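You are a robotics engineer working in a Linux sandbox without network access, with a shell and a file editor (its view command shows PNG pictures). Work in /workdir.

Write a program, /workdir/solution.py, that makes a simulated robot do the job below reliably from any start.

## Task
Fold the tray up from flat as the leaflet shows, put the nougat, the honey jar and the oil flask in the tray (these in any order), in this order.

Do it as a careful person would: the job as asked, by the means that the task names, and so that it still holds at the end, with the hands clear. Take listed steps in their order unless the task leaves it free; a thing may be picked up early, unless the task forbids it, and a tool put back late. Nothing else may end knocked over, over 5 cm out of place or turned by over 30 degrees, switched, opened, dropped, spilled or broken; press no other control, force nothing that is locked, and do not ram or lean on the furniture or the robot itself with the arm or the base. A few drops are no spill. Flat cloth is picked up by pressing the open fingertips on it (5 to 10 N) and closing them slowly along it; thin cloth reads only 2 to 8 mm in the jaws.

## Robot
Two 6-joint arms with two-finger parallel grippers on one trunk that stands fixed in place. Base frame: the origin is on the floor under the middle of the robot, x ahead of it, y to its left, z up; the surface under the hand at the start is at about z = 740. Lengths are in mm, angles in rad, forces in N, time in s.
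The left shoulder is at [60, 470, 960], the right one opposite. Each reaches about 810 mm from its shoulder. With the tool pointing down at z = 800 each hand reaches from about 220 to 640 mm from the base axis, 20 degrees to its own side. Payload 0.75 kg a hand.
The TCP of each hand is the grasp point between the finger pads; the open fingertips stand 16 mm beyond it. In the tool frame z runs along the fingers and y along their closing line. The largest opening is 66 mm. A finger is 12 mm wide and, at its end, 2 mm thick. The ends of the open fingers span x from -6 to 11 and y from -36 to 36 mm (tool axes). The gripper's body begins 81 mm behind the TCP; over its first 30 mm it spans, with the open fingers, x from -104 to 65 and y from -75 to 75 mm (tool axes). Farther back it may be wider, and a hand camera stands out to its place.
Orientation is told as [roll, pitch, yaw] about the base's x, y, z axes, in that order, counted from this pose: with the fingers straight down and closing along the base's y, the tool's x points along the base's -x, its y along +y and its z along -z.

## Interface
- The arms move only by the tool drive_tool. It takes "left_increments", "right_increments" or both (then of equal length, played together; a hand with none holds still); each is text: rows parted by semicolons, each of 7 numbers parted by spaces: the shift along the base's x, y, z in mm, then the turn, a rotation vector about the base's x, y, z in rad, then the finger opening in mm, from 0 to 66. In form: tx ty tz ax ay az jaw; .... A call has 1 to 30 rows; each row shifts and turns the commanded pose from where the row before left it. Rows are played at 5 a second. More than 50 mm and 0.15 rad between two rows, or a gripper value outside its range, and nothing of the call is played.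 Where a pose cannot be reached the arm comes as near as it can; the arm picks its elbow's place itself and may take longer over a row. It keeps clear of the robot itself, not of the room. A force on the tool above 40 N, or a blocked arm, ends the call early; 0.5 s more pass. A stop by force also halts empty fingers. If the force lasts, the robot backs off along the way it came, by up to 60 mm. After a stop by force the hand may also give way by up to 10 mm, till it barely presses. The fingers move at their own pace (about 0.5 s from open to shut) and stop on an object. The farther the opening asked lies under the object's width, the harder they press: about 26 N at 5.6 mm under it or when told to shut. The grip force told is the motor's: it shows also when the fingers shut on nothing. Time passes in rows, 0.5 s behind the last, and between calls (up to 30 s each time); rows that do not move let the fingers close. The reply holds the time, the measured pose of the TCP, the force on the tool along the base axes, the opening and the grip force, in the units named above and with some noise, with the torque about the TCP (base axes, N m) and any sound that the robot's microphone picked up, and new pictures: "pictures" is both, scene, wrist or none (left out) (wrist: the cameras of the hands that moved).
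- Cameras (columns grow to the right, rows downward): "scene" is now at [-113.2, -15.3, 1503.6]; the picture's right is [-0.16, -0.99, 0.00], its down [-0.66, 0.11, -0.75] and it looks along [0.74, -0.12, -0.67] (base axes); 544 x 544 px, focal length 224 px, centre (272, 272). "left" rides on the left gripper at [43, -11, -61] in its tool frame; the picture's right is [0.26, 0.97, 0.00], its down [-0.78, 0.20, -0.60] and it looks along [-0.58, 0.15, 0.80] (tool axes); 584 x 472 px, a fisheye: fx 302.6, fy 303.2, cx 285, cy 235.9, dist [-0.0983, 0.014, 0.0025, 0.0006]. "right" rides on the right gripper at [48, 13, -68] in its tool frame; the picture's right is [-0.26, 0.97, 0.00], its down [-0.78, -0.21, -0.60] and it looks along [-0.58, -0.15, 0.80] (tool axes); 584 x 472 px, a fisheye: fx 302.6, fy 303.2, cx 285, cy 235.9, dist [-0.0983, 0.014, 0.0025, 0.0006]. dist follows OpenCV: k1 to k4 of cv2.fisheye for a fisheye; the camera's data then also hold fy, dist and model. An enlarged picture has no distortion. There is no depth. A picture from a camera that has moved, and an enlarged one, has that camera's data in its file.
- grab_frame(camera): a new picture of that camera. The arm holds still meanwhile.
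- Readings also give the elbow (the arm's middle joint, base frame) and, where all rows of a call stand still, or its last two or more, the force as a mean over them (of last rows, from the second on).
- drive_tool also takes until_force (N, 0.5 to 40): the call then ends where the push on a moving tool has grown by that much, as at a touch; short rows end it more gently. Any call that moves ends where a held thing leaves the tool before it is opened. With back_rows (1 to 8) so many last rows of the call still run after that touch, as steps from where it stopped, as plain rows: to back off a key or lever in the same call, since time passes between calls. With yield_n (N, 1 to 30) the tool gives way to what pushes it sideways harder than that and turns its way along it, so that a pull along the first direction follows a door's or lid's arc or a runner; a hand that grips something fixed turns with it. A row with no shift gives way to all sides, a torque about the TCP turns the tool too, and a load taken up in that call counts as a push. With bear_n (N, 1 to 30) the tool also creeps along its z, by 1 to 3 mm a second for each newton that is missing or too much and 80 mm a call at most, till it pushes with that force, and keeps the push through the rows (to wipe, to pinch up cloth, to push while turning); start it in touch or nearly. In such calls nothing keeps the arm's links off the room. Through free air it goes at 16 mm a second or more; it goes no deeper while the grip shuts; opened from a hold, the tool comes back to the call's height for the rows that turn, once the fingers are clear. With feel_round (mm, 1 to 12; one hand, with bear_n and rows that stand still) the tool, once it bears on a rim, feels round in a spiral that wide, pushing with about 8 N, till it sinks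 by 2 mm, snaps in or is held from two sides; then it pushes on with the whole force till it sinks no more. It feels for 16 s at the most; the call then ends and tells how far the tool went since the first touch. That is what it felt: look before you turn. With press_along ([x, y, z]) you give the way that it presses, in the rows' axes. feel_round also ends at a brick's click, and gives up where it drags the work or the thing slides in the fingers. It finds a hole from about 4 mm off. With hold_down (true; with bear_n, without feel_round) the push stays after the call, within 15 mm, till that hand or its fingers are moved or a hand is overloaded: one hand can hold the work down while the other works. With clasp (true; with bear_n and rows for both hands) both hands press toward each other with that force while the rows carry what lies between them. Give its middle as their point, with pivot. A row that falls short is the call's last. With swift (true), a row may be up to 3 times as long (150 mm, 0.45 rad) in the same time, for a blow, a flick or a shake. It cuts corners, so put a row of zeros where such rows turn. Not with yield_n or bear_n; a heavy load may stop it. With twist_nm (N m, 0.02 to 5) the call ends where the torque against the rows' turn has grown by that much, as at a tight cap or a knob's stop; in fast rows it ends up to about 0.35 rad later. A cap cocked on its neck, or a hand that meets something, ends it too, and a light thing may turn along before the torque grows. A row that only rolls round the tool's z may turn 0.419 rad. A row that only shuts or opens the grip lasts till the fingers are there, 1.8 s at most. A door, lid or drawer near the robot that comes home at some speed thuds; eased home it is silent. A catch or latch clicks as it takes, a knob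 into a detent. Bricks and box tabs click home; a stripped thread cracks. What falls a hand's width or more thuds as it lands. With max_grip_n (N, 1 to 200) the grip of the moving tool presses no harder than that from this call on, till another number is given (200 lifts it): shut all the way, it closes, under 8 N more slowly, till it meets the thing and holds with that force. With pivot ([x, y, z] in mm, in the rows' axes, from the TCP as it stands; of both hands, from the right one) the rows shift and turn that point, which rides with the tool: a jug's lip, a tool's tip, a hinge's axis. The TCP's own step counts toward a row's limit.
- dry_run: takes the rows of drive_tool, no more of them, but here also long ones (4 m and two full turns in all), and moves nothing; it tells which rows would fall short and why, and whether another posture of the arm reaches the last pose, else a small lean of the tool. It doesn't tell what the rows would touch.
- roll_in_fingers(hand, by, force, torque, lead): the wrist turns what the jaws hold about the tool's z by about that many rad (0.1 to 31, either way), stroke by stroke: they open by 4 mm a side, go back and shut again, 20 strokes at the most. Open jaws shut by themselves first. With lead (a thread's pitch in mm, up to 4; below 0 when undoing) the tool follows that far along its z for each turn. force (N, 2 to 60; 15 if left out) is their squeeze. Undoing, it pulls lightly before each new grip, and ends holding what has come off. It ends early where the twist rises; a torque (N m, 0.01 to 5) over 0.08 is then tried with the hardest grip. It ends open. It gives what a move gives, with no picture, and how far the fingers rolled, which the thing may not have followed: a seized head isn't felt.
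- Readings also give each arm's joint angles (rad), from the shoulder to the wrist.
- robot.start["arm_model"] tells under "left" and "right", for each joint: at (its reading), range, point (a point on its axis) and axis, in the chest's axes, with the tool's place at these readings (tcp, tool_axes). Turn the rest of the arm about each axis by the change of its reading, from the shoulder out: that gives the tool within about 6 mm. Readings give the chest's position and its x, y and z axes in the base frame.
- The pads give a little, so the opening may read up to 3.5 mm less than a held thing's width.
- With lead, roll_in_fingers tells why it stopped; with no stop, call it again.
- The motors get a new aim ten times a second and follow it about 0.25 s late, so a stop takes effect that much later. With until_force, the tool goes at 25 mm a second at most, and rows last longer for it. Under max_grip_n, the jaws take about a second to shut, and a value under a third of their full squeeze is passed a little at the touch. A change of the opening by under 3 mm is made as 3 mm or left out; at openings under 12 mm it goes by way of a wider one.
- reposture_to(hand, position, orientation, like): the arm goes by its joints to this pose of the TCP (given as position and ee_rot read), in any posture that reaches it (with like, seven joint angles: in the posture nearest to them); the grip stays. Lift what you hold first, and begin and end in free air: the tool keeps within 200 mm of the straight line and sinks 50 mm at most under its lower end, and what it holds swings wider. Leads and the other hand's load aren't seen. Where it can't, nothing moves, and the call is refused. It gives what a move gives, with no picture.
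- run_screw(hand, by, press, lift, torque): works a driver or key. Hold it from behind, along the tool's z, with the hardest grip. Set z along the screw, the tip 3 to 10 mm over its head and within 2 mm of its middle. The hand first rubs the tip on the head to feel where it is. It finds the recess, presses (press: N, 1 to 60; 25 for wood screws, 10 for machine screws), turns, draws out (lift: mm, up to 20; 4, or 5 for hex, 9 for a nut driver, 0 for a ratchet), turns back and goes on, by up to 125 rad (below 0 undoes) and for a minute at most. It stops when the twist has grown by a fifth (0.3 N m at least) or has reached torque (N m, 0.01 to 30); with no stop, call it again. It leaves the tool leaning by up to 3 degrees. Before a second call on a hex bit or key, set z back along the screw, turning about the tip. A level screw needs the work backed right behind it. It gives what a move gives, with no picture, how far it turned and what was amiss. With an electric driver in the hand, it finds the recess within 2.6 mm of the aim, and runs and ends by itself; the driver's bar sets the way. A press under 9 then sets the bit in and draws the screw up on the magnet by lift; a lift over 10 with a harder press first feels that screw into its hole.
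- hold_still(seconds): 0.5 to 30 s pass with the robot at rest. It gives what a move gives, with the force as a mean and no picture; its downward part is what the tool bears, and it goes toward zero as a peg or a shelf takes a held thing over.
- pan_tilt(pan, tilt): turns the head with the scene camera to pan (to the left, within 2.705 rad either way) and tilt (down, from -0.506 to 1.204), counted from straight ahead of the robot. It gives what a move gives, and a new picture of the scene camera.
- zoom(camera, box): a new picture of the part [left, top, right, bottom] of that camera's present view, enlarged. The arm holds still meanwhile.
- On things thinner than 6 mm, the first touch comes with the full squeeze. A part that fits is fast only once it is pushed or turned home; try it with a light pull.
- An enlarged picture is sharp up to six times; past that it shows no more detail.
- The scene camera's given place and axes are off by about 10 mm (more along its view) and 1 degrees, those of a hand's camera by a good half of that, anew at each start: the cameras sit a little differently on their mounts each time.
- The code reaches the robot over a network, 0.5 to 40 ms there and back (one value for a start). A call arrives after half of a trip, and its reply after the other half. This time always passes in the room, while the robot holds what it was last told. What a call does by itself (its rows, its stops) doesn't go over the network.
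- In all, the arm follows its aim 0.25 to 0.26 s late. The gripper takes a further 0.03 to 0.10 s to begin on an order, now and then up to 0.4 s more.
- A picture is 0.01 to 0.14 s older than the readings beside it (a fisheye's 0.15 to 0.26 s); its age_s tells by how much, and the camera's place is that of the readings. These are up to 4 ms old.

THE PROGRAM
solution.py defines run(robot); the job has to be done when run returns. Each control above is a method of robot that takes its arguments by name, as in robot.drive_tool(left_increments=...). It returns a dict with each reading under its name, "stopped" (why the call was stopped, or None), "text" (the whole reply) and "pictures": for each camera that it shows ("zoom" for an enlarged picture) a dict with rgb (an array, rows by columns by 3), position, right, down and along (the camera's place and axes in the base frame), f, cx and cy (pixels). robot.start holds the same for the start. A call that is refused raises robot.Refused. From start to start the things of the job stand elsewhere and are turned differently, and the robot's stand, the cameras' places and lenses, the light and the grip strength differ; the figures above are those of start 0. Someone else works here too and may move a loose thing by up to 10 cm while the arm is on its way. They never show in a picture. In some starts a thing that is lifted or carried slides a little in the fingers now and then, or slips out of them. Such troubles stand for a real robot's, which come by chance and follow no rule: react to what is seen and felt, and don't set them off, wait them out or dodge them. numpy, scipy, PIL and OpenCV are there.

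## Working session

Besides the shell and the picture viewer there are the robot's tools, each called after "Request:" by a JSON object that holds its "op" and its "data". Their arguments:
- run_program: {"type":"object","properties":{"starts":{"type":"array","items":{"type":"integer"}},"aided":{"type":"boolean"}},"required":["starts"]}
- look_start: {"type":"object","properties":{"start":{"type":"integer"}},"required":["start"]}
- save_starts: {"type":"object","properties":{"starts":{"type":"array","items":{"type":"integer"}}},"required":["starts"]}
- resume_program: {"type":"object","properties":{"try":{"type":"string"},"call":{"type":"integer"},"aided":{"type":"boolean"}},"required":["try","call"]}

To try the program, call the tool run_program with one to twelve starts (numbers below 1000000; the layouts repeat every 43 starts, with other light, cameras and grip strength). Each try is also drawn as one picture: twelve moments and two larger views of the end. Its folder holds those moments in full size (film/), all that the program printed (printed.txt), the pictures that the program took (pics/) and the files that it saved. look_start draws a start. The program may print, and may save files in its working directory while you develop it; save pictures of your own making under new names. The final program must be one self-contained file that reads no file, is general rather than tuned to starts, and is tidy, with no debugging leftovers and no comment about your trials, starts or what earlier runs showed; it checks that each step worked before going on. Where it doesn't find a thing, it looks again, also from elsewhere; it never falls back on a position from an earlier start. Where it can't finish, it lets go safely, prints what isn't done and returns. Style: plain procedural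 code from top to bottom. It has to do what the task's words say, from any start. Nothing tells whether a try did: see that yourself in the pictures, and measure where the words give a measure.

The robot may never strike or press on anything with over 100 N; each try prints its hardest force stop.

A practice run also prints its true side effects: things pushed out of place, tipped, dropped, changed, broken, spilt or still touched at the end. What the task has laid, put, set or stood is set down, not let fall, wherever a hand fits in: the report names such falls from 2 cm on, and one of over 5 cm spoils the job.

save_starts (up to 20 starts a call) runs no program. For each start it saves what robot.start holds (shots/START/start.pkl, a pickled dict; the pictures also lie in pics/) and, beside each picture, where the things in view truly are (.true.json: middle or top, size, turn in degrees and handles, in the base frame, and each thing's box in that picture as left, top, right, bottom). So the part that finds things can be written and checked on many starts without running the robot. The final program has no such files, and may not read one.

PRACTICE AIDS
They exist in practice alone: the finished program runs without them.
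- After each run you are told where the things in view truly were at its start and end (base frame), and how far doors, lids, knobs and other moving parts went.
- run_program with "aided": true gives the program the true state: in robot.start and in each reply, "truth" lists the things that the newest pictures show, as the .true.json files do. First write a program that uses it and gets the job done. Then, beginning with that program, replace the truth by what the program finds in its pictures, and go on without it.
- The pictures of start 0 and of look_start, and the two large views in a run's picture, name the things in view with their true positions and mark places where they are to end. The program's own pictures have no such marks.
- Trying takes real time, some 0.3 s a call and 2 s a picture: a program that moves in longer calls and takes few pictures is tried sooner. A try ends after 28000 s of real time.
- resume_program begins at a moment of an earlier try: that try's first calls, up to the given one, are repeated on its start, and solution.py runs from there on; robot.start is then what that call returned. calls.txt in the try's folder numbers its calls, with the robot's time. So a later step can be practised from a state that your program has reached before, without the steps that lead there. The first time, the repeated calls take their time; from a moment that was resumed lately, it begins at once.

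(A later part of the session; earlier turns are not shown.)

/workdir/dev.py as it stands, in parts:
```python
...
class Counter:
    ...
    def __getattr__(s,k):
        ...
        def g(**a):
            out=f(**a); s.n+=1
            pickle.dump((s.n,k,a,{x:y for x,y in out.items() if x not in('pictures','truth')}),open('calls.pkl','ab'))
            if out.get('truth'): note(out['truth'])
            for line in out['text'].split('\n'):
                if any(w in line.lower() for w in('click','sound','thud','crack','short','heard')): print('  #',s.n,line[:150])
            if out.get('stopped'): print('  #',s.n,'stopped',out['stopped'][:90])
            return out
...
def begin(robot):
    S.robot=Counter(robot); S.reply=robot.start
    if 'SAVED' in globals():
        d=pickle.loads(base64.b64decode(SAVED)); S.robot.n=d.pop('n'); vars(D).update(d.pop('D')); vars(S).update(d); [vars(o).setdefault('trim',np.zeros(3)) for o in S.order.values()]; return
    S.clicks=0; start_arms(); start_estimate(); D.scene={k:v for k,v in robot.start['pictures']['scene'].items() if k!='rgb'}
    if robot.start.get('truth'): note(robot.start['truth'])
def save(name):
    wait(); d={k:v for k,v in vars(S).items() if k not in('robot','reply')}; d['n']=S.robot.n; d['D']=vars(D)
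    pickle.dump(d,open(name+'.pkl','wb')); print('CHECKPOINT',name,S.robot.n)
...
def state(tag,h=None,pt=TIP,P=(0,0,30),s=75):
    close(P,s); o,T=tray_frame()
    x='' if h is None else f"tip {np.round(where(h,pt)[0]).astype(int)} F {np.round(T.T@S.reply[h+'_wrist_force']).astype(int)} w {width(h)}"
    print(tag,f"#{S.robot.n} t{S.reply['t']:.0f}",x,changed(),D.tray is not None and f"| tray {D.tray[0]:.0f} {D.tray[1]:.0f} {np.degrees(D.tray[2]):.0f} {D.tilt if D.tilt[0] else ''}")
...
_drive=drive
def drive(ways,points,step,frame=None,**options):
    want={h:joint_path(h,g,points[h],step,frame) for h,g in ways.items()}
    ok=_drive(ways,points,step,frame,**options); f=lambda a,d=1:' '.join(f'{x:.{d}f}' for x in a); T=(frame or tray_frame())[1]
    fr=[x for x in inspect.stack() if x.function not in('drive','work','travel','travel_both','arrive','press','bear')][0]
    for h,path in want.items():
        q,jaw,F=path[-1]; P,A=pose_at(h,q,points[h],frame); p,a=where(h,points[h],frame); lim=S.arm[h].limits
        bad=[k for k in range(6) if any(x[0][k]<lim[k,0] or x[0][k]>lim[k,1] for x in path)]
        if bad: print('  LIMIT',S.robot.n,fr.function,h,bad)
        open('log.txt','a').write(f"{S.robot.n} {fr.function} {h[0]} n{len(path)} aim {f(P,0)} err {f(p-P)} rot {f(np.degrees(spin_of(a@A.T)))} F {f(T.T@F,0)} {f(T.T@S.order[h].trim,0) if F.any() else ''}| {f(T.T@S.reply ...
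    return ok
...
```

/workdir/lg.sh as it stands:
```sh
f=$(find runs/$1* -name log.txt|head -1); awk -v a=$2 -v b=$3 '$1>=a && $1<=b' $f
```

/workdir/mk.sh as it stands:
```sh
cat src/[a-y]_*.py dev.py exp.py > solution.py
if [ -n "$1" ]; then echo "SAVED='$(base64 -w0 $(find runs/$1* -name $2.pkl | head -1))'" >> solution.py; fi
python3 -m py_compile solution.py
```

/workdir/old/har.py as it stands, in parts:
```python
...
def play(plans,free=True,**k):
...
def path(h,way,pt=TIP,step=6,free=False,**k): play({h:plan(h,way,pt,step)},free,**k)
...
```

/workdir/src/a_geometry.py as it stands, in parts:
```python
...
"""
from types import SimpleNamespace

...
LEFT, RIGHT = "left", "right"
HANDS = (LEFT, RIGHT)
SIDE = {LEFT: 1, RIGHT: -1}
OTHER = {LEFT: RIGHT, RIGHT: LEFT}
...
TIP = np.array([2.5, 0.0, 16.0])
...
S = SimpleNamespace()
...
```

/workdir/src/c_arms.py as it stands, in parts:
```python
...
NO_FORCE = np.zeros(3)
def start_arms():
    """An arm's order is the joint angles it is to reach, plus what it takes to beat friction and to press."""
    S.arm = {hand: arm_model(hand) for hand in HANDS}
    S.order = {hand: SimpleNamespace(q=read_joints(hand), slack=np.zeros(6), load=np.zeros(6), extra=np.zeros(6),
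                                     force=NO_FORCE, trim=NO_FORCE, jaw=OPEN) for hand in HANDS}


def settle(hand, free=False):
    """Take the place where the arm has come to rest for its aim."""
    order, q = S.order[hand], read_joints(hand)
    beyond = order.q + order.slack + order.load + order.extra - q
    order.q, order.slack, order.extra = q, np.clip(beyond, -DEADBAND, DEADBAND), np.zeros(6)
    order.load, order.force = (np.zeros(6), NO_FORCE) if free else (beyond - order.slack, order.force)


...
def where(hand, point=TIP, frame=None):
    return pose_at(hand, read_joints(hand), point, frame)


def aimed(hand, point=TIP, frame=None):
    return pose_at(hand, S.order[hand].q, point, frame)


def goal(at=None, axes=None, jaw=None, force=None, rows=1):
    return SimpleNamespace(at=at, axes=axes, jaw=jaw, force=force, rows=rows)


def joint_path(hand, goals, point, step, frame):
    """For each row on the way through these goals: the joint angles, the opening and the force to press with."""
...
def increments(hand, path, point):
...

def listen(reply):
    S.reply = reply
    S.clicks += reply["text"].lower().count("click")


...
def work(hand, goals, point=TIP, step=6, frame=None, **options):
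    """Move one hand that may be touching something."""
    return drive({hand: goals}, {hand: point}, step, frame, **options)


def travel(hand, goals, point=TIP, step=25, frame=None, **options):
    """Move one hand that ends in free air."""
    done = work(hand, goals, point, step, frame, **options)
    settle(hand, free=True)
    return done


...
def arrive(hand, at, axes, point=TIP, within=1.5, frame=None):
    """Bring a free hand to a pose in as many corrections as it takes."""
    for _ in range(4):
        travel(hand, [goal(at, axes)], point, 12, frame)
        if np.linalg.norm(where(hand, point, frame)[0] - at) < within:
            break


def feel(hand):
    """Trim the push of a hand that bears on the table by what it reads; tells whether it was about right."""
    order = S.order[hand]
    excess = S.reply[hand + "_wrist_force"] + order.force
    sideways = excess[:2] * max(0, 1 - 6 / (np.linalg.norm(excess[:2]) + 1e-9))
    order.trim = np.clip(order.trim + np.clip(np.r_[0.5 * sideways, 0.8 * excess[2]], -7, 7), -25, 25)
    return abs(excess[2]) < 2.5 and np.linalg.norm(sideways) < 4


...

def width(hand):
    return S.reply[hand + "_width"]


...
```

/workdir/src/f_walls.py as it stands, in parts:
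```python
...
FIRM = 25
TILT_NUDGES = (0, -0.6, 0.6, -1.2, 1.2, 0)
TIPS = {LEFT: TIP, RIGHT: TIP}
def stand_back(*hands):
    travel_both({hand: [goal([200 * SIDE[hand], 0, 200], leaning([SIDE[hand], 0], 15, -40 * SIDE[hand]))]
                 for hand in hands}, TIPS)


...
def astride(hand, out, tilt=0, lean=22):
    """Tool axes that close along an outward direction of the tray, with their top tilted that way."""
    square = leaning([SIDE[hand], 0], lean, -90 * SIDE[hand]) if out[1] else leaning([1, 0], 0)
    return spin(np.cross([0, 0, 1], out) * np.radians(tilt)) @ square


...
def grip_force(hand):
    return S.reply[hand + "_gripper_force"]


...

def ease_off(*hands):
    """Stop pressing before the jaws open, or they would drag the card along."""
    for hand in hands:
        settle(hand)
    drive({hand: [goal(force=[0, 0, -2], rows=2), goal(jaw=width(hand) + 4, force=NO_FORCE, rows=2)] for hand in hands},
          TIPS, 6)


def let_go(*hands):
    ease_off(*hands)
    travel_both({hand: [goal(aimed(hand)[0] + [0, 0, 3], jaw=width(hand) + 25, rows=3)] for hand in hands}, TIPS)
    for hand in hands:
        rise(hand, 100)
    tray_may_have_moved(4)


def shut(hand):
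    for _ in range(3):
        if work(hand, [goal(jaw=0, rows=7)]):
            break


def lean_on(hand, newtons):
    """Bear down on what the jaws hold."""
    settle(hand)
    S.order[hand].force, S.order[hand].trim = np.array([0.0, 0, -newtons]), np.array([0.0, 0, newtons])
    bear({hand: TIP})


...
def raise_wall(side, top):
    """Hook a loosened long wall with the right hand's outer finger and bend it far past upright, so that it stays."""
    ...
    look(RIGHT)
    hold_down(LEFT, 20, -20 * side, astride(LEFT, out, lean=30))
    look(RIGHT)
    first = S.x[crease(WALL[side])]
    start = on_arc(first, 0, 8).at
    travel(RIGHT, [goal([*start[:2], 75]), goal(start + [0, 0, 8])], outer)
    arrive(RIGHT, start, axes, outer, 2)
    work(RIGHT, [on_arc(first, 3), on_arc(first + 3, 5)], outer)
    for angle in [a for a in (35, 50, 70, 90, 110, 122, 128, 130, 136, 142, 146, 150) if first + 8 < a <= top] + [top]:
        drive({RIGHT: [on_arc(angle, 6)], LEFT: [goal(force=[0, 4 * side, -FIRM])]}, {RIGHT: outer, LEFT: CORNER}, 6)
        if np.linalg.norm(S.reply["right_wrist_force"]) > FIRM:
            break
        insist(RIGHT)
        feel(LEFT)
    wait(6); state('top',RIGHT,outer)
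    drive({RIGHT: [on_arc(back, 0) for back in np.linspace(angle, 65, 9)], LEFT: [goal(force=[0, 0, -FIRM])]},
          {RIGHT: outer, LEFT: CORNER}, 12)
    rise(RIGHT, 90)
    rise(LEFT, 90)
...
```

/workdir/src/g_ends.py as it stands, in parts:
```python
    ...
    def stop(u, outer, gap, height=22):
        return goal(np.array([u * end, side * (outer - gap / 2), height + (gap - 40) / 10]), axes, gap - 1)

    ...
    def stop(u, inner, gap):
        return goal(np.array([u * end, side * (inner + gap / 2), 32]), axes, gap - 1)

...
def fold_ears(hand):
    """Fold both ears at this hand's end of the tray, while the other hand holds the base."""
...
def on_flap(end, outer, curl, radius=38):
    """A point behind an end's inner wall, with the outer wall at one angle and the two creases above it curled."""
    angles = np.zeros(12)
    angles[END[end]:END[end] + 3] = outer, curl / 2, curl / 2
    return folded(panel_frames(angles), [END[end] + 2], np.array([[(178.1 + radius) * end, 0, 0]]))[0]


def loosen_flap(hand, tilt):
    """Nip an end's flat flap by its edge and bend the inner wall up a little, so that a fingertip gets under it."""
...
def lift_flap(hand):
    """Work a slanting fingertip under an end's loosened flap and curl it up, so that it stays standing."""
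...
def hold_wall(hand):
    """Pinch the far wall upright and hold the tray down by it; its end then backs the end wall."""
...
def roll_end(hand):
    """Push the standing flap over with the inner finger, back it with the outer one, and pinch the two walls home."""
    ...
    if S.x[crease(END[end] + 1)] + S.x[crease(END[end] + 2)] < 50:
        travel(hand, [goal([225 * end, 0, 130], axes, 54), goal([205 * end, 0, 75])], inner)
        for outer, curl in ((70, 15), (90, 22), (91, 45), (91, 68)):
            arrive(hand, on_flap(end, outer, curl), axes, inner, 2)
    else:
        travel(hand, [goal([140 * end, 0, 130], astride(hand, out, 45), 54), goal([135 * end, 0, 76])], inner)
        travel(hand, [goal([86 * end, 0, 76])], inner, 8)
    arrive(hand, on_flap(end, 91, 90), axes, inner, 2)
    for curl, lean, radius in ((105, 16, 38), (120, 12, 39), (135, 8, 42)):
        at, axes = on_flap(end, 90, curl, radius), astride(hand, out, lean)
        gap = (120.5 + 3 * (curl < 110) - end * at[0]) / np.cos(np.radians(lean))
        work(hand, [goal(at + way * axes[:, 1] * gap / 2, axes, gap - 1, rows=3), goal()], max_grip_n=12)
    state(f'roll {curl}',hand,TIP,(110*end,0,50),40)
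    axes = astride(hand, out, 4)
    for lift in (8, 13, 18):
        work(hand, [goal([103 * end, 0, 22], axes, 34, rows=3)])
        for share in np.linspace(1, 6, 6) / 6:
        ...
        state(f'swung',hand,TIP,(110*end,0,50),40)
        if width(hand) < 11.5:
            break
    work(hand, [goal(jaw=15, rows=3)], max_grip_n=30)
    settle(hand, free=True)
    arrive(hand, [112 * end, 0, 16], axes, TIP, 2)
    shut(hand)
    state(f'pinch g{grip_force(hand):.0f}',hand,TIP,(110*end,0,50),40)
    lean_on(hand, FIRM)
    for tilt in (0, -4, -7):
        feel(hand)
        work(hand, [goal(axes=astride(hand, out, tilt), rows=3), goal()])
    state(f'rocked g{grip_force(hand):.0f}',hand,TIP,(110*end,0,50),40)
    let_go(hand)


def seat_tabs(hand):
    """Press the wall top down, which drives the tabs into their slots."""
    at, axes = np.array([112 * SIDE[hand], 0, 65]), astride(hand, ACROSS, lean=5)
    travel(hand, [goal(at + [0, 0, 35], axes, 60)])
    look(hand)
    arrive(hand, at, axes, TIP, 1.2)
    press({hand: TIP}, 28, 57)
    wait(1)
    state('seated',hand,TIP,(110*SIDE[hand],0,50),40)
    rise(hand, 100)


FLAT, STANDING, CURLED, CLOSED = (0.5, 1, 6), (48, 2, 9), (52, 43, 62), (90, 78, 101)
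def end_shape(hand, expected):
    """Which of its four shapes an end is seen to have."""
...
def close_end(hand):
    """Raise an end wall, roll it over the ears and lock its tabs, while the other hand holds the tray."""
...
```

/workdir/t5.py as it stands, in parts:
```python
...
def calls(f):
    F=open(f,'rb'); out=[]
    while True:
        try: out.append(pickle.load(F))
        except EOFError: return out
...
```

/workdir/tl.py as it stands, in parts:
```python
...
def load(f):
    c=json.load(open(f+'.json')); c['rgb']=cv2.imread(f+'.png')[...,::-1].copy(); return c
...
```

Request:
{"op": "resume_program", "data": {"try": "054_start14", "call": 340, "aided": true}}

```text
start 14: the program ran to its end; ended at 824 s after 318 calls; force stops 1, the hardest at 50 N; side effects: none; picture: runs/056_start14/film.png
truly, at the start (base frame, mm): tray middle [375.0, 17.0, 741.0], turned -72.0 degrees; nougat middle [591.0, 193.0, 756.0], turned -134.0 degrees; tray inside top [379.0, 18.0, 743.0], turned -72.0 degrees; honey jar middle [378.0, 412.0, 772.0], turned -175.0 degrees; oil flask middle [362.0, -396.0, 803.0], turned -42.0 degrees; tray front wall middle [287.0, -12.0, 741.0], turned to 0.0 degrees (shut 90.0, open 0.0); tray right front ear middle [333.0, -149.0, 741.0], turned to 0.0 degrees (shut 90.0, open 0.0); tray left wall top middle [321.0, 183.0, 741.0], turned to 0.0 degrees (shut 90.0, open 0.0); tray left inner wall middle [312.0, 211.0, 741.0], turned to 0.0 degrees (shut 90.0, open 0.0); tray left outer wall middle [330.0, 155.0, 741.0], turned to 0.0 degrees (shut 90.0, open 0.0); tray left front ear middle [243.0, 126.0, 741.0], turned to 0.0 degrees (shut 90.0, open 0.0); tray right outer wall middle [421.0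, -121.0, 741.0], turned to 0.0 degrees (shut 90.0, open 0.0); tray right wall top middle [430.0, -149.0, 741.0], turned to 0.0 degrees (shut 90.0, open 0.0); tray left back ear middle [418.0, 183.0, 741.0], turned to 0.0 degrees (shut 90.0, open 0.0); tray right inner wall middle [439.0, -177.0, 741.0], turned to 0.0 degrees (shut 90.0, open 0.0); tray right back ear middle [508.0, -92.0, 741.0], turned to 0.0 degrees (shut 90.0, open 0.0)
truly, at the end (base frame, mm): tray middle [402.0, 6.0, 741.0], turned -88.0 degrees; nougat middle [591.0, 193.0, 756.0], turned -134.0 degrees; tray inside top [406.0, 6.0, 743.0], turned -88.0 degrees; honey jar middle [378.0, 412.0, 772.0], turned -175.0 degrees; oil flask middle [362.0, -396.0, 803.0], turned -42.0 degrees; tray back wall middle [468.0, 8.0, 768.0], turned to 91.0 degrees (shut 90.0, open 0.0); tray left wall top middle [398.0, 121.0, 795.0], turned to 86.4 degrees (shut 90.0, open 0.0); tray left back ear middle [434.0, 122.0, 766.0], turned to 89.6 degrees (shut 90.0, open 0.0); tray right wall top middle [406.0, -110.0, 795.0], turned to 85.8 degrees (shut 90.0, open 0.0); tray left inner wall middle [398.0, 117.0, 769.0], turned to 92.8 degrees (shut 90.0, open 0.0); tray left outer wall middle [398.0, 124.0, 768.0], turned to 89.5 degrees (shut 90.0, open 0.0); tray right front ear middle [369.0, -111.0, 767.0], turned to 89.6 degrees (shut 90.0, open 0.0); tray right outer wall middle [406.0, -113.0, 768.0], turned to 89.5 degrees (shut 90.0, open 0.0); tray right inner wall middle [406.0, -106.0, 769.0], turned to 93.4 degrees (shut 90.0, open 0.0); tray front wall middle [335.0, 3.0, 768.0], turned to 89.4 degrees (shut 90.0, open 0.0); tray right back ear middle [442.0, -108.0, 766.0], turned to 89.6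 degrees (shut 90.0, open 0.0)
truly, parts that move: tray front wall turns from 90 (shut) to 0 (open) degrees: 0 at the start, 0 to 89.4 on the way, 89.4 at the end; tray right front ear turns from 90 (shut) to 0 (open) degrees: 0 at the start, 0 to 90.1 on the way, 89.6 at the end; tray left wall top turns from 90 (shut) to 0 (open) degrees: 0 at the start, 0 to 99.5 on the way, 86.4 at the end; tray left inner wall turns from 90 (shut) to 0 (open) degrees: 0 at the start, -0.2 to 104.3 on the way, 92.8 at the end; tray left outer wall turns from 90 (shut) to 0 (open) degrees: 0 at the start, -0.1 to 90.5 on the way, 89.5 at the end; tray left front ear turns from 90 (shut) to 0 (open) degrees: 0 at the start, 0 to 95.5 on the way, 89.6 at the end; tray right outer wall turns from 90 (shut) to 0 (open) degrees: 0 at the start, -0.1 to 90.5 on the way, 89.5 at the end; tray right wall top turns from 90 (shut) to 0 (open) degrees: 0 at the start, 0 to 99 on the way, 85.8 at the end
 held thing left the tool; the commanded pose is now the 
  # 440 stopped stopped in row 2 (left hand): the held thing left the tool; the commanded pose is now the 
  # 441 stopped stopped in row 2 (left hand): the held thing left the tool; the commanded pose is now the 
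swung #446 t577 tip [115   3  25] F [-6 -5 -4] w 19.5 LN=90 Lo=89 Lt=98 Li=62 | tray 383 1 91 
  # 450 stopped stopped in row 2 (left hand): the held thing left the tool; the commanded pose is now the 
swung #455 t587 tip [117   4  29] F [-8 -5 -6] w 18.9 N=85 Lt=90 Li=73 Ro=1 | tray 382 3 92 (2, 746.0)
swung #464 t596 tip [117   4  32] F [-5 -5 -6] w 17.3 F=91 Lt=84 Li=82 Ro=2 | tray 383 2 92 (3, 748.0)
pinch g27 #471 t604 tip [111  -3  19] F [ 5  2 17] w 16.2 Lt=81 Li=87 Ro=1 | tray 390 -4 91 (1, 743.0)
  # 474 heard: click, click
rocked g27 #476 t609 tip [115  -3  15] F [ 7  2 22] w 9.5 N=86 Lo=90 Li=100 | tray 390 -5 91 
shape [ 89.  78. 101.] : #483 t616  N=88 Lo=90 Li=98 | tray 388 -4 91 
seated #498 t631 tip [114   2  56] F [-7 -7 32] w 59.0 Lt=86 Li=93 | tray 387 -3 91 
shape [ 89.  78. 101.] : #503 t638   | tray 386 -2 91 
CHECKPOINT left 507
held #528 t670 tip [ 42 -66  27] F [-3 -1 21] w 2.0  | tray 390 4 93 
loose #556 t702  Ro=-0 Ri=6 | tray 389 4 93 
shape [46.  2.  9.] : #572 t732  RF=88 Ro=47 Rt=1 Ri=9 | tray 389 5 93 
roll 135 #589 t749 tip [-101    0   26] F [-4  4  4] w 37.4 RF=90 Ro=89 Rt=99 Ri=34 | tray 389 5 93 
  # 593 stopped stopped in row 2 (right hand): the held thing left the tool; the commanded pose is now the
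swung #598 t759 tip [-113    3   24] F [ 7 -6 -6] w 20.3 Rt=95 Ri=66 | tray 386 1 92 (1, 744.0)
  # 602 stopped stopped in row 2 (right hand): the held thing left the tool; the commanded pose is now the
swung #607 t769 tip [-116    5   27] F [ 5 -3 -6] w 18.9 Rt=88 Ri=76 | tray 384 -2 92 (2, 745.0)
swung #616 t779 tip [-118    4   33] F [ 4 -3 -7] w 14.8 Rt=77 Ri=93 | tray 384 -2 92 (3, 748.0)
pinch g19 #623 t786 tip [-111   -5   16] F [-7  2 26] w 12.0 Rt=71 Ri=104 | tray 392 7 93 (1, 743.0)
  # 626 heard: click, click
rocked g27 #627 t790 tip [-113   -4    3] F [-9  5 24] w 9.2 RN=90 Ro=90 Rt=79 Ri=101 | tray 392 7 93 
  # 629 stopped stopped in row 2 (right hand): the force on the tool passed its limit at 50 N (the reading
shape [ 89.  78. 101.] : #634 t797  N=89 Ro=90 Ri=99 | tray 393 8 93 
seated #649 t812 tip [-112    1   56] F [ 1 -3 26] w 58.8 Rt=86 Ri=93 | tray 392 8 93 
shape [ 90.  78. 101.] : #654 t819   | tray 393 8 93 
CHECKPOINT folded 658
```

```bash
cd /workdir && sh lg.sh 056 617 631 | cut -c1-150; grep -c . runs/056_start14/printed.txt; grep 629 runs/056_start14/printed.txt;  python3 - <<'EOF'
import pickle,glob
f=open(glob.glob('runs/056_start14/**/calls.pkl',recursive=True)[0],'rb')
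while True:
    try: n,k,a,o=pickle.load(f)
    except EOFError: break
    if n in(593,629): print(n,o['stopped'],a)
EOF
```

```text
617 roll_end r n3 aim -115 0 40 err -2.1 1.6 -4.0 rot 0.5 0.4 0.0 F 0 0 0 | 4 -4 -4 jaw 15 14.0 25 
618 roll_end r n2 aim -112 0 16 err -1.1 -3.1 10.5 rot -0.5 -0.5 -0.3 F 0 0 0 | -10 6 14 jaw 15 12.6 21 
619 roll_end r n1 aim -112 0 16 err 1.3 -4.9 9.9 rot -0.9 -0.9 -0.2 F 0 0 0 | -14 11 26 jaw 15 12.3 21 
620 roll_end r n1 aim -112 0 16 err 1.6 -5.4 7.6 rot -0.8 -0.6 -0.3 F 0 0 0 | -11 8 28 jaw 15 12.7 22 
621 roll_end r n1 aim -112 0 16 err 2.2 -5.8 4.8 rot -0.8 -0.7 -0.3 F 0 0 0 | -9 3 31 jaw 15 13.0 22 
622 shut r n7 aim -110 -6 21 err -1.2 0.3 -4.7 rot 0.1 0.4 -0.1 F 0 0 0 | -7 2 26 jaw 0 12.0 19 
624 roll_end r n4 aim -111 -5 16 err -1.3 1.7 -13.2 rot 0.9 0.8 -0.2 F 0 0 -25 -1 0 25| -6 3 17 jaw 0 8.7 27 
625 roll_end r n4 aim -111 -5 16 err -2.0 1.5 -13.0 rot 0.7 0.7 -0.2 F 0 0 -25 -1 0 19| -6 3 23 jaw 0 8.7 27 
626 roll_end r n4 aim -111 -5 16 err -2.1 1.8 -13.3 rot 1.0 0.7 -0.5 F 0 0 -25 -2 1 17| -9 5 24 jaw 0 9.2 27 
628 ease_off r n4 aim -113 -4 3 err -0.3 -0.4 0.8 rot 0.2 0.6 -0.0 F 0 0 0 | -8 6 26 jaw 13 12.0 0 
629 let_go r n3 aim -113 -4 6 err -6.7 -0.9 0.3 rot 1.0 1.6 0.0 F 0 0 0 | -1 3 0 jaw 37 25.0 0 STOP
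630 rise r n7 aim -120 -4 100 err -0.3 0.3 -6.6 rot 0.5 0.4 0.2 F 0 0 0 | 1 -1 -4 jaw 37 36.7 0 
631 end_shape r n5 aim -175 60 150 err 1.6 -5.0 7.2 rot -0.8 -0.4 -0.4 F 0 0 0 | 4 -5 0 jaw 66 65.7 0 
38
  # 629 stopped stopped in row 2 (right hand): the force on the tool passed its limit at 50 N (the reading
593 stopped in row 2 (right hand): the held thing left the tool; the commanded pose is now the measured one {'right_increments': '0.03310 -1.00186 0.65941 0.00001 0.00008 -0.00008 21.00000; 0.05254 -1.01776 0.65988 -0.00008 -0.00002 0.00001 21.00000'}
629 stopped in row 2 (right hand): the force on the tool passed its limit at 50 N (the readings are from after the stop); the commanded pose is now the measured one {'right_increments': '0.69996 1.08409 4.23726 0.00541 -0.00339 0.00101 37.00000; -0.13315 0.08764 0.98083 0.00049 0.00058 -0.00057 37.00000; -0.13297 0.08774 0.98095 0.00049 0.00058 -0.00057 37.00000'}
```

```bash
cd /workdir && python3 - <<'EOF'
p='src/g_ends.py'; s=open(p).read()
a=s.index('    for curl, lean, radius in'); b=s.index("    lean_on(hand, FIRM)")
s=s[:a]+'''    for curl, lean in ((105, 16), (120, 12), (135, 7), (150, 2), (158, -2)):
        at, axes = on_flap(end, 90, curl), astride(hand, out, lean)
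        gap = (120.5 + 3 * (curl < 110) - end * at[0]) / np.cos(np.radians(lean))
        work(hand, [goal(at + way * axes[:, 1] * gap / 2, axes, gap - 1, rows=3), goal()], max_grip_n=200)
    state(f'roll {curl}',hand,TIP,(110*end,0,50),40)
    work(hand, [goal(jaw=0, rows=5)])
    state(f'shut g{grip_force(hand):.0f}',hand,TIP,(110*end,0,50),40)
    for tilt in (6, 14, 4, 12, 2, 14, 0, 16, 4):
        if width(hand) < 10.5:
            break
        outer = TIP + way * np.array([0, width(hand) / 2 + 0.5, 0])
        work(hand, [goal([120.5 * end, 0, 18], astride(hand, out, tilt), rows=4), goal()], outer)
        state(f'tilt {tilt} g{grip_force(hand):.0f}',hand,outer,(110*end,0,50),40)
'''+s[b:]
open(p,'w').write(s)
p='src/c_arms.py'; s=open(p).read()
a=s.index('def drive('); b=s.index('def listen')
s=s[:a]+'''def play(paths, points, options):
    """Send the hands along their paths; tells how many steps were played before a stop."""
    rows = {hand: increments(hand, path, points[hand]) for hand, path in paths.items()}
    parts = np.max([np.linalg.norm(r[:, :6].reshape(-1, 2, 3), axis=2) / [45, 0.14] for r in rows.values()], (0, 2))
    parts = parts.astype(int) + 1
    rows = {hand: np.repeat(np.c_[r[:, :6] / parts[:, None], r[:, 6]], parts, 0) for hand, r in rows.items()}
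    for first in range(0, parts.sum(), 30):
        texts = {hand + "_increments": "; ".join(" ".join("%.5f" % value for value in row) for row in r[first:first + 30])
                 for hand, r in rows.items()}
        listen(S.robot.drive_tool(**texts, **options))
        if S.reply["stopped"]:
            for hand in paths:
                settle(hand, free=True)
                S.order[hand].slack = np.zeros(6)
            row = re.search(r"row (\\d+)", S.reply["stopped"])
            return np.searchsorted(np.cumsum(parts), first + (int(row[1]) if row else 1))
    return len(parts)


def drive(ways, points, step, frame=None, **options):
    """Play the hands' goals together, past a stop for card that leaves the jaws; tells whether nothing else stopped them."""
    paths = {hand: joint_path(hand, goals, points[hand], step, frame) for hand, goals in ways.items()}
    count, done = max(len(path) for path in paths.values()), 0
    for _ in range(4):
        done += play({hand: (path + path[-1:] * count)[done:count] for hand, path in paths.items()}, points, options)
        if S.carrying or "left the tool" not in (S.reply["stopped"] or ""):
            break
    return not S.reply["stopped"]


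'''+s[b:]
s=s.replace('''        if np.linalg.norm(where(hand, point, frame)[0] - at) < within:
            break''','''        if np.linalg.norm(where(hand, point, frame)[0] - at) < within or np.linalg.norm(felt(hand)) > 18:
            break''')
s=s.replace('''def width(hand):''','''def felt(hand):
    return np.array(S.reply[hand + "_wrist_force"])


def width(hand):''').replace('excess = S.reply[hand + "_wrist_force"] + order.force','excess = felt(hand) + order.force')
s=s.replace("    S.arm = {hand","    S.carrying, S.clicks = False, 0\n    S.arm = {hand")
open(p,'w').write(s)
p='src/a_geometry.py'; s=open(p).read()
s=s.replace("from types import","import re\nfrom types import")
open(p,'w').write(s)
p='src/f_walls.py'; s=open(p).read()
a=s.index('def ease_off'); b=s.index('def let_go')
s=s[:a]+'''def ease_off(*hands):
    """Stop pressing before the jaws open, or they would drag the card along."""
    for hand in hands:
        settle(hand)
    drive({hand: [goal(force=[0, 0, -2], rows=2)] for hand in hands}, TIPS, 6)
    for hand in hands:
        if felt(hand)[2] > 12:
            travel(hand, [goal(aimed(hand)[0] + [0, 0, (felt(hand)[2] - 5) / 3], rows=2)])
    drive({hand: [goal(jaw=width(hand) + 4, force=NO_FORCE, rows=2)] for hand in hands}, TIPS, 6)


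'''+s[b:]
a=s.index('def shut('); b=s.index('def lean_on')
s=s[:a]+s[b:]
s=s.replace('np.linalg.norm(S.reply["right_wrist_force"])','np.linalg.norm(felt(RIGHT))')
open(p,'w').write(s)
s=open('dev.py').read()
s=s.replace("vars(S).update(d);","S.carrying=False; vars(S).update(d);").replace("print('  #',s.n,'stopped',out['stopped'][:90])","print('  #',s.n,out['stopped'][11:85])")
open('dev.py','w').write(s)
EOF
sh mk.sh 054_start14 ears
```

```text
(no output)
```

Request:
{"op": "resume_program", "data": {"try": "054_start14", "call": 340, "aided": true}}

```text
start 14: the program crashed; ended at 897 s after 387 calls; force stops 0; side effects: none; picture: runs/057_start14/film.png
truly, at the start (base frame, mm): tray middle [375.0, 17.0, 741.0], turned -72.0 degrees; nougat middle [591.0, 193.0, 756.0], turned -134.0 degrees; tray inside top [379.0, 18.0, 743.0], turned -72.0 degrees; honey jar middle [378.0, 412.0, 772.0], turned -175.0 degrees; oil flask middle [362.0, -396.0, 803.0], turned -42.0 degrees; tray front wall middle [287.0, -12.0, 741.0], turned to 0.0 degrees (shut 90.0, open 0.0); tray right front ear middle [333.0, -149.0, 741.0], turned to 0.0 degrees (shut 90.0, open 0.0); tray left wall top middle [321.0, 183.0, 741.0], turned to 0.0 degrees (shut 90.0, open 0.0); tray left inner wall middle [312.0, 211.0, 741.0], turned to 0.0 degrees (shut 90.0, open 0.0); tray left outer wall middle [330.0, 155.0, 741.0], turned to 0.0 degrees (shut 90.0, open 0.0); tray left front ear middle [243.0, 126.0, 741.0], turned to 0.0 degrees (shut 90.0, open 0.0); tray right outer wall middle [421.0, -121.0, 741.0], turned to 0.0 degrees (shut 90.0, open 0.0); tray right wall top middle [430.0, -149.0, 741.0], turned to 0.0 degrees (shut 90.0, open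 0.0); tray left back ear middle [418.0, 183.0, 741.0], turned to 0.0 degrees (shut 90.0, open 0.0); tray right inner wall middle [439.0, -177.0, 741.0], turned to 0.0 degrees (shut 90.0, open 0.0); tray right back ear middle [508.0, -92.0, 741.0], turned to 0.0 degrees (shut 90.0, open 0.0)
truly, at the end (base frame, mm): tray middle [391.0, -16.0, 741.0], turned -89.0 degrees; nougat middle [591.0, 193.0, 756.0], turned -134.0 degrees; tray inside top [395.0, -15.0, 743.0], turned -89.0 degrees; honey jar middle [378.0, 412.0, 772.0], turned -175.0 degrees; oil flask middle [362.0, -396.0, 803.0], turned -42.0 degrees; tray back wall middle [464.0, -15.0, 767.0], turned to 75.6 degrees (shut 90.0, open 0.0); tray right back ear middle [436.0, -132.0, 773.0], turned to 86.7 degrees (shut 90.0, open 0.0); tray left inner wall middle [389.0, 110.0, 798.0], turned to 70.7 degrees (shut 90.0, open 0.0); tray left wall top middle [389.0, 135.0, 787.0], turned to 40.4 degrees (shut 90.0, open 0.0); tray left front ear middle [349.0, 100.0, 770.0], turned to 88.3 degrees (shut 90.0, open 0.0); tray right front ear middle [352.0, -132.0, 770.0], turned to 88.4 degrees (shut 90.0, open 0.0); tray left outer wall middle [389.0, 119.0, 762.0], turned to 51.8 degrees (shut 90.0, open 0.0); tray right outer wall middle [392.0, -160.0, 742.0], turned to 0.3 degrees (shut 90.0, open 0.0); tray front wall middle [321.0, -16.0, 768.0], turned to 83.3 degrees (shut 90.0, open 0.0); tray left back ear middle [433.0, 103.0, 773.0], turned to 84.3 degrees (shut 90.0, open 0.0); tray right wall top middle [393.0, -190.0, 742.0], turned to 0.1 degrees (shut 90.0, open 0.0)
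truly, parts that move: tray front wall turns from 90 (shut) to 0 (open) degrees: 0 at the start, 0 to 83.8 on the way, 83.3 at the end; tray right front ear turns from 90 (shut) to 0 (open) degrees: 0 at the start, 0 to 88.6 on the way, 88.4 at the end; tray left wall top turns from 90 (shut) to 0 (open) degrees: 0 at the start, 0 to 73.8 on the way, 40.4 at the end; tray left inner wall turns from 90 (shut) to 0 (open) degrees: 0 at the start, 0 to 118.3 on the way, 70.7 at the end; tray left outer wall turns from 90 (shut) to 0 (open) degrees: 0 at the start, -0.1 to 90.6 on the way, 51.8 at the end; tray left front ear turns from 90 (shut) to 0 (open) degrees: 0 at the start, 0 to 94.1 on the way, 88.3 at the end; tray right outer wall turns from 90 (shut) to 0 (open) degrees: 0 at the start, 0 to 0.9 on the way, 0.3 at the end; tray right wall top turns from 90 (shut) to 0 (open) degrees: 0 at the start, 0 to 0.1 on the way, 0.1 at the end
=117 | tray 393 -11 92 
rocked g26 #568 t716 tip [112  -1  24] F [ 4  2 25] w 8.8 Lt=65 Li=115 | tray 392 -11 92 
shape [54. 44. 64.] : #576 t724  LN=87 LF=88 Lo=52 Lt=40 Li=70 | tray 392 -11 92 
roll 158 #588 t740 tip [107  -2  29] F [7 5 2] w 23.8 LN=89 LF=90 Lo=88 Lt=56 Li=98 | tray 393 -12 92 
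shut g13 #590 t746 tip [112  -3  28] F [10  6  8] w 8.5 Lo=90 Lt=62 Li=118 | tray 393 -13 92 
rocked g27 #599 t754 tip [113  -2  23] F [ 4  3 27] w 8.8 Lt=65 Li=115 | tray 393 -13 92 
shape [54. 44. 64.] : #607 t762  LN=88 LF=88 Lo=52 Lt=40 Li=70 | tray 393 -13 92 
roll 158 #617 t776 tip [106  -4  23] F [3 3 2] w 25.0 LN=89 LF=90 Lo=88 Lt=57 Li=100 | tray 393 -13 92 
shut g26 #619 t778 tip [112  -5  22] F [13  7  8] w 8.3 Lo=90 Lt=62 Li=118 | tray 394 -13 92 
rocked g27 #626 t784 tip [113  -4  21] F [ 5  3 26] w 9.1 Lt=64 Li=116 | tray 394 -13 92 
shape [54. 44. 64.] : #634 t792  LN=87 LF=88 Lo=52 Lt=40 Li=70 | tray 394 -13 92 
roll 158 #644 t806 tip [107  -5  23] F [7 4 3] w 25.0 LN=89 LF=90 Lo=88 Lt=57 Li=100 | tray 394 -14 92 
shut g27 #646 t808 tip [112  -7  22] F [9 5 8] w 8.3 Lo=90 Lt=62 Li=118 | tray 395 -14 92 
rocked g27 #653 t815 tip [113  -7  21] F [ 6  5 27] w 9.1 Lt=64 Li=116 | tray 395 -14 92 
shape [54. 44. 64.] : #661 t822  LN=88 LF=88 Lo=52 Lt=40 Li=70 | tray 395 -14 92 
roll 158 #673 t838 tip [109  -4  28] F [7 5 2] w 21.8 LN=89 LF=90 Lo=89 Lt=56 Li=101 | tray 395 -14 92 
shut g26 #675 t840 tip [113  -7  28] F [6 3 9] w 8.2 Lo=90 Lt=62 Li=118 | tray 396 -15 91 
rocked g27 #684 t848 tip [113  -7  27] F [ 6  4 26] w 8.8 Lt=64 Li=116 | tray 396 -15 91 
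shape [54. 44. 64.] : #692 t855  LN=88 LF=88 Lo=52 Lt=40 Li=71 | tray 396 -15 91 
roll 158 #704 t871 tip [107  -2  30] F [9 5 4] w 22.4 LN=90 LF=90 Lo=90 Lt=55 Li=100 | tray 396 -15 91 
shut g11 #706 t877 tip [112  -4  29] F [11  6  8] w 8.6 Lt=61 Li=118 | tray 397 -16 91 
rocked g27 #715 t885 tip [112  -4  27] F [ 2  1 27] w 8.8 Lt=63 Li=116 | tray 396 -16 91 
shape [55. 44. 64.] : #723 t893  LN=88 LF=88 Lo=52 Lt=40 Li=71 | tray 396 -16 91 
Traceback (most recent call last):
  File "solution.py", line 1124, in run
    close_end(L)
    ~~~~~~~~~^^^
  File "solution.py", line 1054, in close_end
    raise Trouble("an end wall does not close")
<run_path>.Trouble: an end wall does not close
```

```bash
cd /workdir && head -16 runs/057_start14/printed.txt | cut -c1-170; sh lg.sh 057 415 450 | cut -c1-140
```

```text
held #355 t457 tip [-40 -67  28] F [ 0  0 22] w 2.0 F=91 | tray 386 -3 91 
loose #379 t486  Li=9 | tray 386 -3 91 
shape [48.  2.  9.] : #396 t518  LF=88 Lo=47 Lt=1 Li=10 | tray 386 -3 91 
roll 158 #412 t538 tip [109   3  19] F [5 4 3] w 23.8 N=84 LF=90 Lo=88 Lt=72 Li=89 | tray 386 -3 92 
shut g27 #414 t540 tip [113   1  19] F [8 4 9] w 8.5 LN=90 Lo=90 Lt=69 Li=111 Ro=1 | tray 387 -5 91 
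rocked g27 #421 t546 tip [114   1  18] F [ 5  4 27] w 9.0 Lt=72 Li=109 | tray 387 -5 91 
shape [51. 43. 62.] : #429 t554  LN=87 LF=88 Lo=52 Lt=40 Li=64 | tray 387 -5 91 
roll 158 #441 t571 tip [108  -1  25] F [4 5 3] w 23.3 LN=89 LF=90 Lo=88 Lt=60 Li=98 | tray 387 -5 91 
shut g10 #443 t577 tip [112  -2  25] F [8 4 6] w 8.7 Lo=90 Lt=65 Li=115 | tray 388 -6 92 
rocked g27 #452 t585 tip [113  -2  20] F [ 3  2 25] w 9.0 Lt=69 Li=111 | tray 388 -6 92 
shape [53. 43. 63.] : #460 t592  LN=87 LF=88 Lo=52 Lt=40 Li=68 | tray 388 -6 92 
roll 158 #472 t608 tip [109  -3  28] F [6 4 3] w 23.8 LN=89 LF=90 Lo=88 Lt=57 Li=98 | tray 388 -6 92 
shut g20 #474 t610 tip [114  -4  28] F [9 5 8] w 8.5 Lo=90 Lt=62 Li=117 | tray 389 -7 92 
rocked g22 #482 t617 tip [114  -3  26] F [ 3  1 24] w 9.0 Lt=66 Li=114 | tray 389 -7 92 
shape [53. 43. 64.] : #490 t624  LN=88 LF=88 Lo=52 Lt=40 Li=70 | tray 389 -6 92 
roll 158 #500 t639 tip [108  -3  24] F [7 5 2] w 22.4 LN=90 LF=90 Lo=89 Lt=58 Li=101 | tray 389 -7 92 
415 lean_on l n1 aim 113 1 19 err 0.1 0.1 0.0 rot -0.0 -0.0 0.0 F 0 0 -25 1 1 18| 5 3 14 jaw 0 8.5 27 
416 lean_on l n1 aim 113 1 19 err 0.1 0.0 0.0 rot 0.1 -0.1 0.1 F 0 0 -25 1 1 11| 6 4 20 jaw 0 8.5 27 
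417 lean_on l n1 aim 113 1 19 err 0.1 0.0 0.0 rot 0.1 -0.1 0.1 F 0 0 -25 2 1 7| 5 3 23 jaw 0 8.5 27 
418 roll_end l n4 aim 113 1 19 err 0.2 -0.0 -0.3 rot 0.1 -0.2 0.4 F 0 0 -25 2 1 3| -8 -8 19 jaw 0 8.2 27 
419 roll_end l n4 aim 113 1 19 err 0.5 0.1 -0.4 rot 0.1 0.3 0.1 F 0 0 -25 0 -1 -2| 4 2 28 jaw 0 8.5 27 
420 roll_end l n4 aim 113 1 19 err 0.5 0.0 -0.7 rot 0.1 0.5 0.2 F 0 0 -25 0 -1 1| 5 4 27 jaw 0 9.0 27 
422 ease_off l n2 aim 114 1 18 err -0.0 -0.0 -0.1 rot 0.1 -0.3 0.1 F 0 0 -2 0 -0 0| 5 3 10 jaw 0 9.1 27 
423 ease_off l n2 aim 114 1 18 err -0.7 3.7 -4.6 rot 0.5 -0.4 -0.5 F 0 0 0 | -3 -2 2 jaw 13 12.9 1 
424 let_go l n3 aim 114 1 21 err -0.6 5.4 -6.9 rot 0.7 -0.5 -1.1 F 0 0 0 | -5 -2 -4 jaw 38 38.1 1 
425 rise l n7 aim 113 6 100 err -0.4 0.4 -1.2 rot 0.4 -0.1 0.0 F 0 0 0 | -0 0 -4 jaw 38 38.0 0 
426 end_shape l n4 aim 175 60 150 err -5.1 -3.3 6.5 rot -0.5 0.4 0.4 F 0 0 0 | -5 -5 -1 jaw 66 65.9 0 
428 recognise 6 [    0. -9492. -3655.  5078.  -250.]
430 roll_end l n11 aim 135 0 76 err 3.5 3.5 0.6 rot 0.7 0.1 0.3 F 0 0 0 | 2 4 2 jaw 54 54.0 0 
431 roll_end l n7 aim 86 -0 76 err 2.5 -1.9 -1.3 rot -0.1 0.2 0.3 F 0 0 0 | 4 5 3 jaw 54 54.1 0 
432 roll_end l n5 aim 74 -0 60 err -0.4 2.1 -2.1 rot 0.4 -0.2 -0.2 F 0 0 0 | 5 6 0 jaw 54 54.1 1 
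433 roll_end l n1 aim 74 0 60 err -0.1 2.0 -2.5 rot 0.3 -0.6 -0.3 F 0 0 0 | -1 -3 -1 jaw 54 54.1 0 
434 roll_end l n1 aim 74 -0 60 err -0.9 0.6 -1.7 rot 0.0 -0.2 -0.1 F 0 0 0 | -2 -4 -2 jaw 54 54.1 0 
435 roll_end l n1 aim 74 0 60 err 0.8 0.2 -1.5 rot -0.2 -0.1 -0.1 F 0 0 0 | -5 -5 -4 jaw 54 54.0 0 
436 roll_end l n4 aim 100 0 44 err 1.8 -1.4 2.2 rot -0.2 0.3 -0.2 F 0 0 0 | 6 5 2 jaw 49 49.1 0 
437 roll_end l n4 aim 100 0 36 err 1.8 -1.6 3.1 rot -0.2 0.1 -0.1 F 0 0 0 | 4 3 2 jaw 42 42.8 0 
438 roll_end l n4 aim 102 0 29 err 1.6 -1.1 4.1 rot -0.2 0.1 -0.3 F 0 0 0 | 5 4 2 jaw 36 34.2 1 
439 roll_end l n4 aim 106 0 24 err 0.4 -2.0 4.0 rot -0.4 0.3 -0.5 F 0 0 0 | 7 5 3 jaw 28 26.3 2 
440 roll_end l n4 aim 108 0 22 err -0.0 -0.9 3.7 rot -0.3 0.6 -0.6 F 0 0 0 | 4 5 3 jaw 24 23.3 1 
442 roll_end l n5 aim 108 0 22 err 3.8 -2.4 3.1 rot -0.2 -0.2 -0.1 F 0 0 0 | 8 4 6 jaw 0 8.7 10 
444 lean_on l n1 aim 112 -2 25 err 0.0 0.0 0.0 rot 0.2 0.1 -0.0 F 0 0 -25 1 1 18| -1 -1 11 jaw 0 8.7 10 
445 lean_on l n1 aim 112 -2 25 err 0.2 0.0 -0.4 rot 0.2 0.1 -0.0 F 0 0 -25 1 1 11| -1 -1 12 jaw 0 8.8 11 
446 lean_on l n1 aim 112 -2 25 err 0.4 0.8 -3.7 rot 0.3 0.1 0.0 F 0 0 -25 1 1 4| -2 -1 15 jaw 0 8.3 26 
447 lean_on l n1 aim 112 -2 25 err 0.4 0.8 -3.7 rot 0.3 0.1 0.1 F 0 0 -25 1 1 -3| -1 -1 21 jaw 0 8.3 26 
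448 lean_on l n1 aim 112 -2 25 err 0.2 0.7 -3.8 rot 0.3 0.2 0.1 F 0 0 -25 1 1 -6| -6 -5 28 jaw 0 8.3 26 
449 roll_end l n4 aim 112 -2 25 err 0.3 0.8 -3.9 rot 0.0 0.2 0.2 F 0 0 -25 0 0 -4| -13 -9 14 jaw 0 8.2 26 
450 roll_end l n4 aim 112 -2 25 err 0.5 0.7 -4.4 rot 0.2 0.4 0.3 F 0 0 -25 -4 -3 -11| 2 2 24 jaw 0 8.5 26 
```

```bash
cd /workdir && cat > exp.py <<'EOF'
def run(robot):
    begin(robot)
    hand=R
    stand_back(hand)
    hold_wall(OTHER[hand])
    for n in TILT_NUDGES:
        if loosen_flap(hand,2.7+n): break
    lift_flap(hand)
    end_shape(hand,STANDING)
    save('flap')
    roll_end(hand)
    end_shape(hand,CLOSED)
EOF
sh mk.sh 056_start14 left
```

```text
(no output)
```

Request:
{"op": "resume_program", "data": {"try": "056_start14", "call": 507, "aided": true}}

```text
start 14: the program ran to its end; ended at 769 s after 99 calls; force stops 0; side effects: wg tray back is still touched; picture: runs/058_start14/film.png
truly, at the start (base frame, mm): tray middle [375.0, 17.0, 741.0], turned -72.0 degrees; nougat middle [591.0, 193.0, 756.0], turned -134.0 degrees; tray inside top [379.0, 18.0, 743.0], turned -72.0 degrees; honey jar middle [378.0, 412.0, 772.0], turned -175.0 degrees; oil flask middle [362.0, -396.0, 803.0], turned -42.0 degrees; tray front wall middle [287.0, -12.0, 741.0], turned to 0.0 degrees (shut 90.0, open 0.0); tray right front ear middle [333.0, -149.0, 741.0], turned to 0.0 degrees (shut 90.0, open 0.0); tray left wall top middle [321.0, 183.0, 741.0], turned to 0.0 degrees (shut 90.0, open 0.0); tray left inner wall middle [312.0, 211.0, 741.0], turned to 0.0 degrees (shut 90.0, open 0.0); tray left outer wall middle [330.0, 155.0, 741.0], turned to 0.0 degrees (shut 90.0, open 0.0); tray left front ear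 middle [243.0, 126.0, 741.0], turned to 0.0 degrees (shut 90.0, open 0.0); tray right outer wall middle [421.0, -121.0, 741.0], turned to 0.0 degrees (shut 90.0, open 0.0); tray right wall top middle [430.0, -149.0, 741.0], turned to 0.0 degrees (shut 90.0, open 0.0); tray left back ear middle [418.0, 183.0, 741.0], turned to 0.0 degrees (shut 90.0, open 0.0); tray right inner wall middle [439.0, -177.0, 741.0], turned to 0.0 degrees (shut 90.0, open 0.0); tray right back ear middle [508.0, -92.0, 741.0], turned to 0.0 degrees (shut 90.0, open 0.0)
truly, at the end (base frame, mm): tray middle [391.0, 8.0, 742.0], turned -88.0 degrees; nougat middle [591.0, 193.0, 756.0], turned -134.0 degrees; tray inside top [395.0, 8.0, 743.0], turned -88.0 degrees; honey jar middle [378.0, 412.0, 772.0], turned -175.0 degrees; oil flask middle [362.0, -396.0, 803.0], turned -42.0 degrees; tray back wall middle [457.0, 10.0, 768.0], turned to 91.4 degrees (shut 90.0, open 0.0); tray left back ear middle [423.0, 124.0, 766.0], turned to 89.6 degrees (shut 90.0, open 0.0); tray left inner wall middle [387.0, 119.0, 769.0], turned to 92.8 degrees (shut 90.0, open 0.0); tray left wall top middle [387.0, 123.0, 795.0], turned to 86.4 degrees (shut 90.0, open 0.0); tray left outer wall middle [387.0, 126.0, 768.0], turned to 89.5 degrees (shut 90.0, open 0.0); tray left front ear middle [350.0, 121.0, 767.0], turned to 89.6 degrees (shut 90.0, open 0.0); tray front wall middle [324.0, 5.0, 768.0], turned to 89.3 degrees (shut 90.0, open 0.0); tray right wall top middle [395.0, -108.0, 795.0], turned to 81.2 degrees (shut 90.0, open 0.0); tray right back ear middle [432.0, -106.0, 766.0], turned to 89.6 degrees (shut 90.0, open 0.0); tray right front ear middle [358.0, -109.0, 767.0], turned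 to 89.6 degrees (shut 90.0, open 0.0); tray right outer wall middle [396.0, -111.0, 768.0], turned to 89.5 degrees (shut 90.0, open 0.0)
truly, parts that move: tray front wall turns from 90 (shut) to 0 (open) degrees: 0 at the start, 0 to 89.3 on the way, 89.3 at the end; tray right front ear turns from 90 (shut) to 0 (open) degrees: 0 at the start, 0 to 90.1 on the way, 89.6 at the end; tray left wall top turns from 90 (shut) to 0 (open) degrees: 0 at the start, 0 to 99.5 on the way, 86.4 at the end; tray left inner wall turns from 90 (shut) to 0 (open) degrees: 0 at the start, -0.2 to 104.3 on the way, 92.8 at the end; tray left outer wall turns from 90 (shut) to 0 (open) degrees: 0 at the start, -0.1 to 90.5 on the way, 89.5 at the end; tray left front ear turns from 90 (shut) to 0 (open) degrees: 0 at the start, 0 to 95.5 on the way, 89.6 at the end; tray right outer wall turns from 90 (shut) to 0 (open) degrees: 0 at the start, -0.1 to 90.5 on the way, 89.5 at the end; tray right wall top turns from 90 (shut) to 0 (open) degrees: 0 at the start, 0 to 98.8 on the way, 81.2 at the end
held #527 t670 tip [ 41 -66  27] F [-5 -5 22] w 2.0  | tray 391 4 92 
loose #551 t699  Ro=-0 Ri=3 | tray 390 5 93 
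shape [48.  1.  7.] : #566 t729  RF=88 Ro=49 Rt=1 Ri=6 | tray 390 5 92 
CHECKPOINT flap 567
  # 582 row 4 (right hand): the held thing left the tool; the commanded pose is no
roll 158 #586 t751 tip [-107   -1   23] F [-4  2  5] w 21.7 RF=90 Ro=89 Rt=98 Ri=61 | tray 391 7 92 
shut g27 #588 t753 tip [-107   -1   23] F [-6  5  5] w 18.6 RN=90 Ro=90 Rt=85 Ri=78 | tray 391 8 92 
tilt 6 g27 #590 t754 tip [-121   -2   21] F [ 2 -3  6] w 9.2 Rt=71 Ri=109 | tray 392 8 92 
  # 595 heard: click, click
rocked g27 #598 t761 tip [-112   -2   21] F [-5  5 26] w 9.2 Rt=81 Ri=99 | tray 392 8 92 
shape [ 89.  78. 101.] : #606 t769  N=89 Ro=90 Ri=98 | tray 391 8 92
```

```bash
cd /workdir && python3 - <<'EOF'
p='src/g_ends.py'; s=open(p).read()
a=s.index("    state(f'roll {curl}'"); b=s.index("def seat_tabs")
s=s[:a]+'''    state(f'roll {curl}',hand,TIP,(110*end,0,50),40)
    work(hand, [goal(jaw=0, rows=5)])
    for tilt in (5, 14, 4, 12, 2, 14, 0, 16, 4):
        outer = TIP + way * np.array([0, width(hand) / 2 + 0.5, 0])
        work(hand, [goal([120.5 * end, 0, 18], astride(hand, out, tilt), rows=4), goal()], outer)
        state(f'tilt {tilt} g{grip_force(hand):.0f}',hand,outer,(110*end,0,50),40)
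        if width(hand) < 10.5:
            break


def catch_tabs(hand):
    """Rock the pinch inward, which draws the inner wall down till its tabs catch in their slots."""
    end, clicks = SIDE[hand], S.clicks
    out = np.array([end, 0.0, 0])
    for stroke in range(3):
        if stroke:
            ease_off(hand)
            settle(hand, free=True)
            arrive(hand, np.r_[where(hand)[0][:2], 14], astride(hand, out, 5), TIP, 2)
            work(hand, [goal(jaw=0, rows=8)])
        lean_on(hand, FIRM)
        for tilt in (0, -4, -8):
            feel(hand)
            work(hand, [goal(axes=astride(hand, out, tilt), rows=3), goal()])
        state(f'rocked g{grip_force(hand):.0f}',hand,TIP,(110*end,0,50),40)
        if S.clicks > clicks:
            break
    let_go(hand)


'''+s[b:]
s=s.replace('''            roll_end(hand)
''','''            roll_end(hand)
            catch_tabs(hand)
''')
open(p,'w').write(s)
p='src/f_walls.py'; s=open(p).read()
s=s.replace("(35, 50, 70, 90, 110, 122, 128, 130, 136, 142, 146, 150)","(35, 50, 70, 90, 110, 122, 128, 134, 138, *range(140, 156, 2))")
s=s.replace("if np.linalg.norm(felt(RIGHT)) > FIRM:","if np.linalg.norm(felt(RIGHT)) > 30 or S.reply[\"stopped\"]:")
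open(p,'w').write(s)
EOF
cat > exp.py <<'EOF'
def run(robot):
    begin(robot)
    raise_wall(1,156)
    for h in HANDS: fold_ears(h)
    save('ears')
    for h in HANDS: close_end(h)
    save('folded')
EOF
sh mk.sh 043_start14 walls
```

```text
(no output)
```

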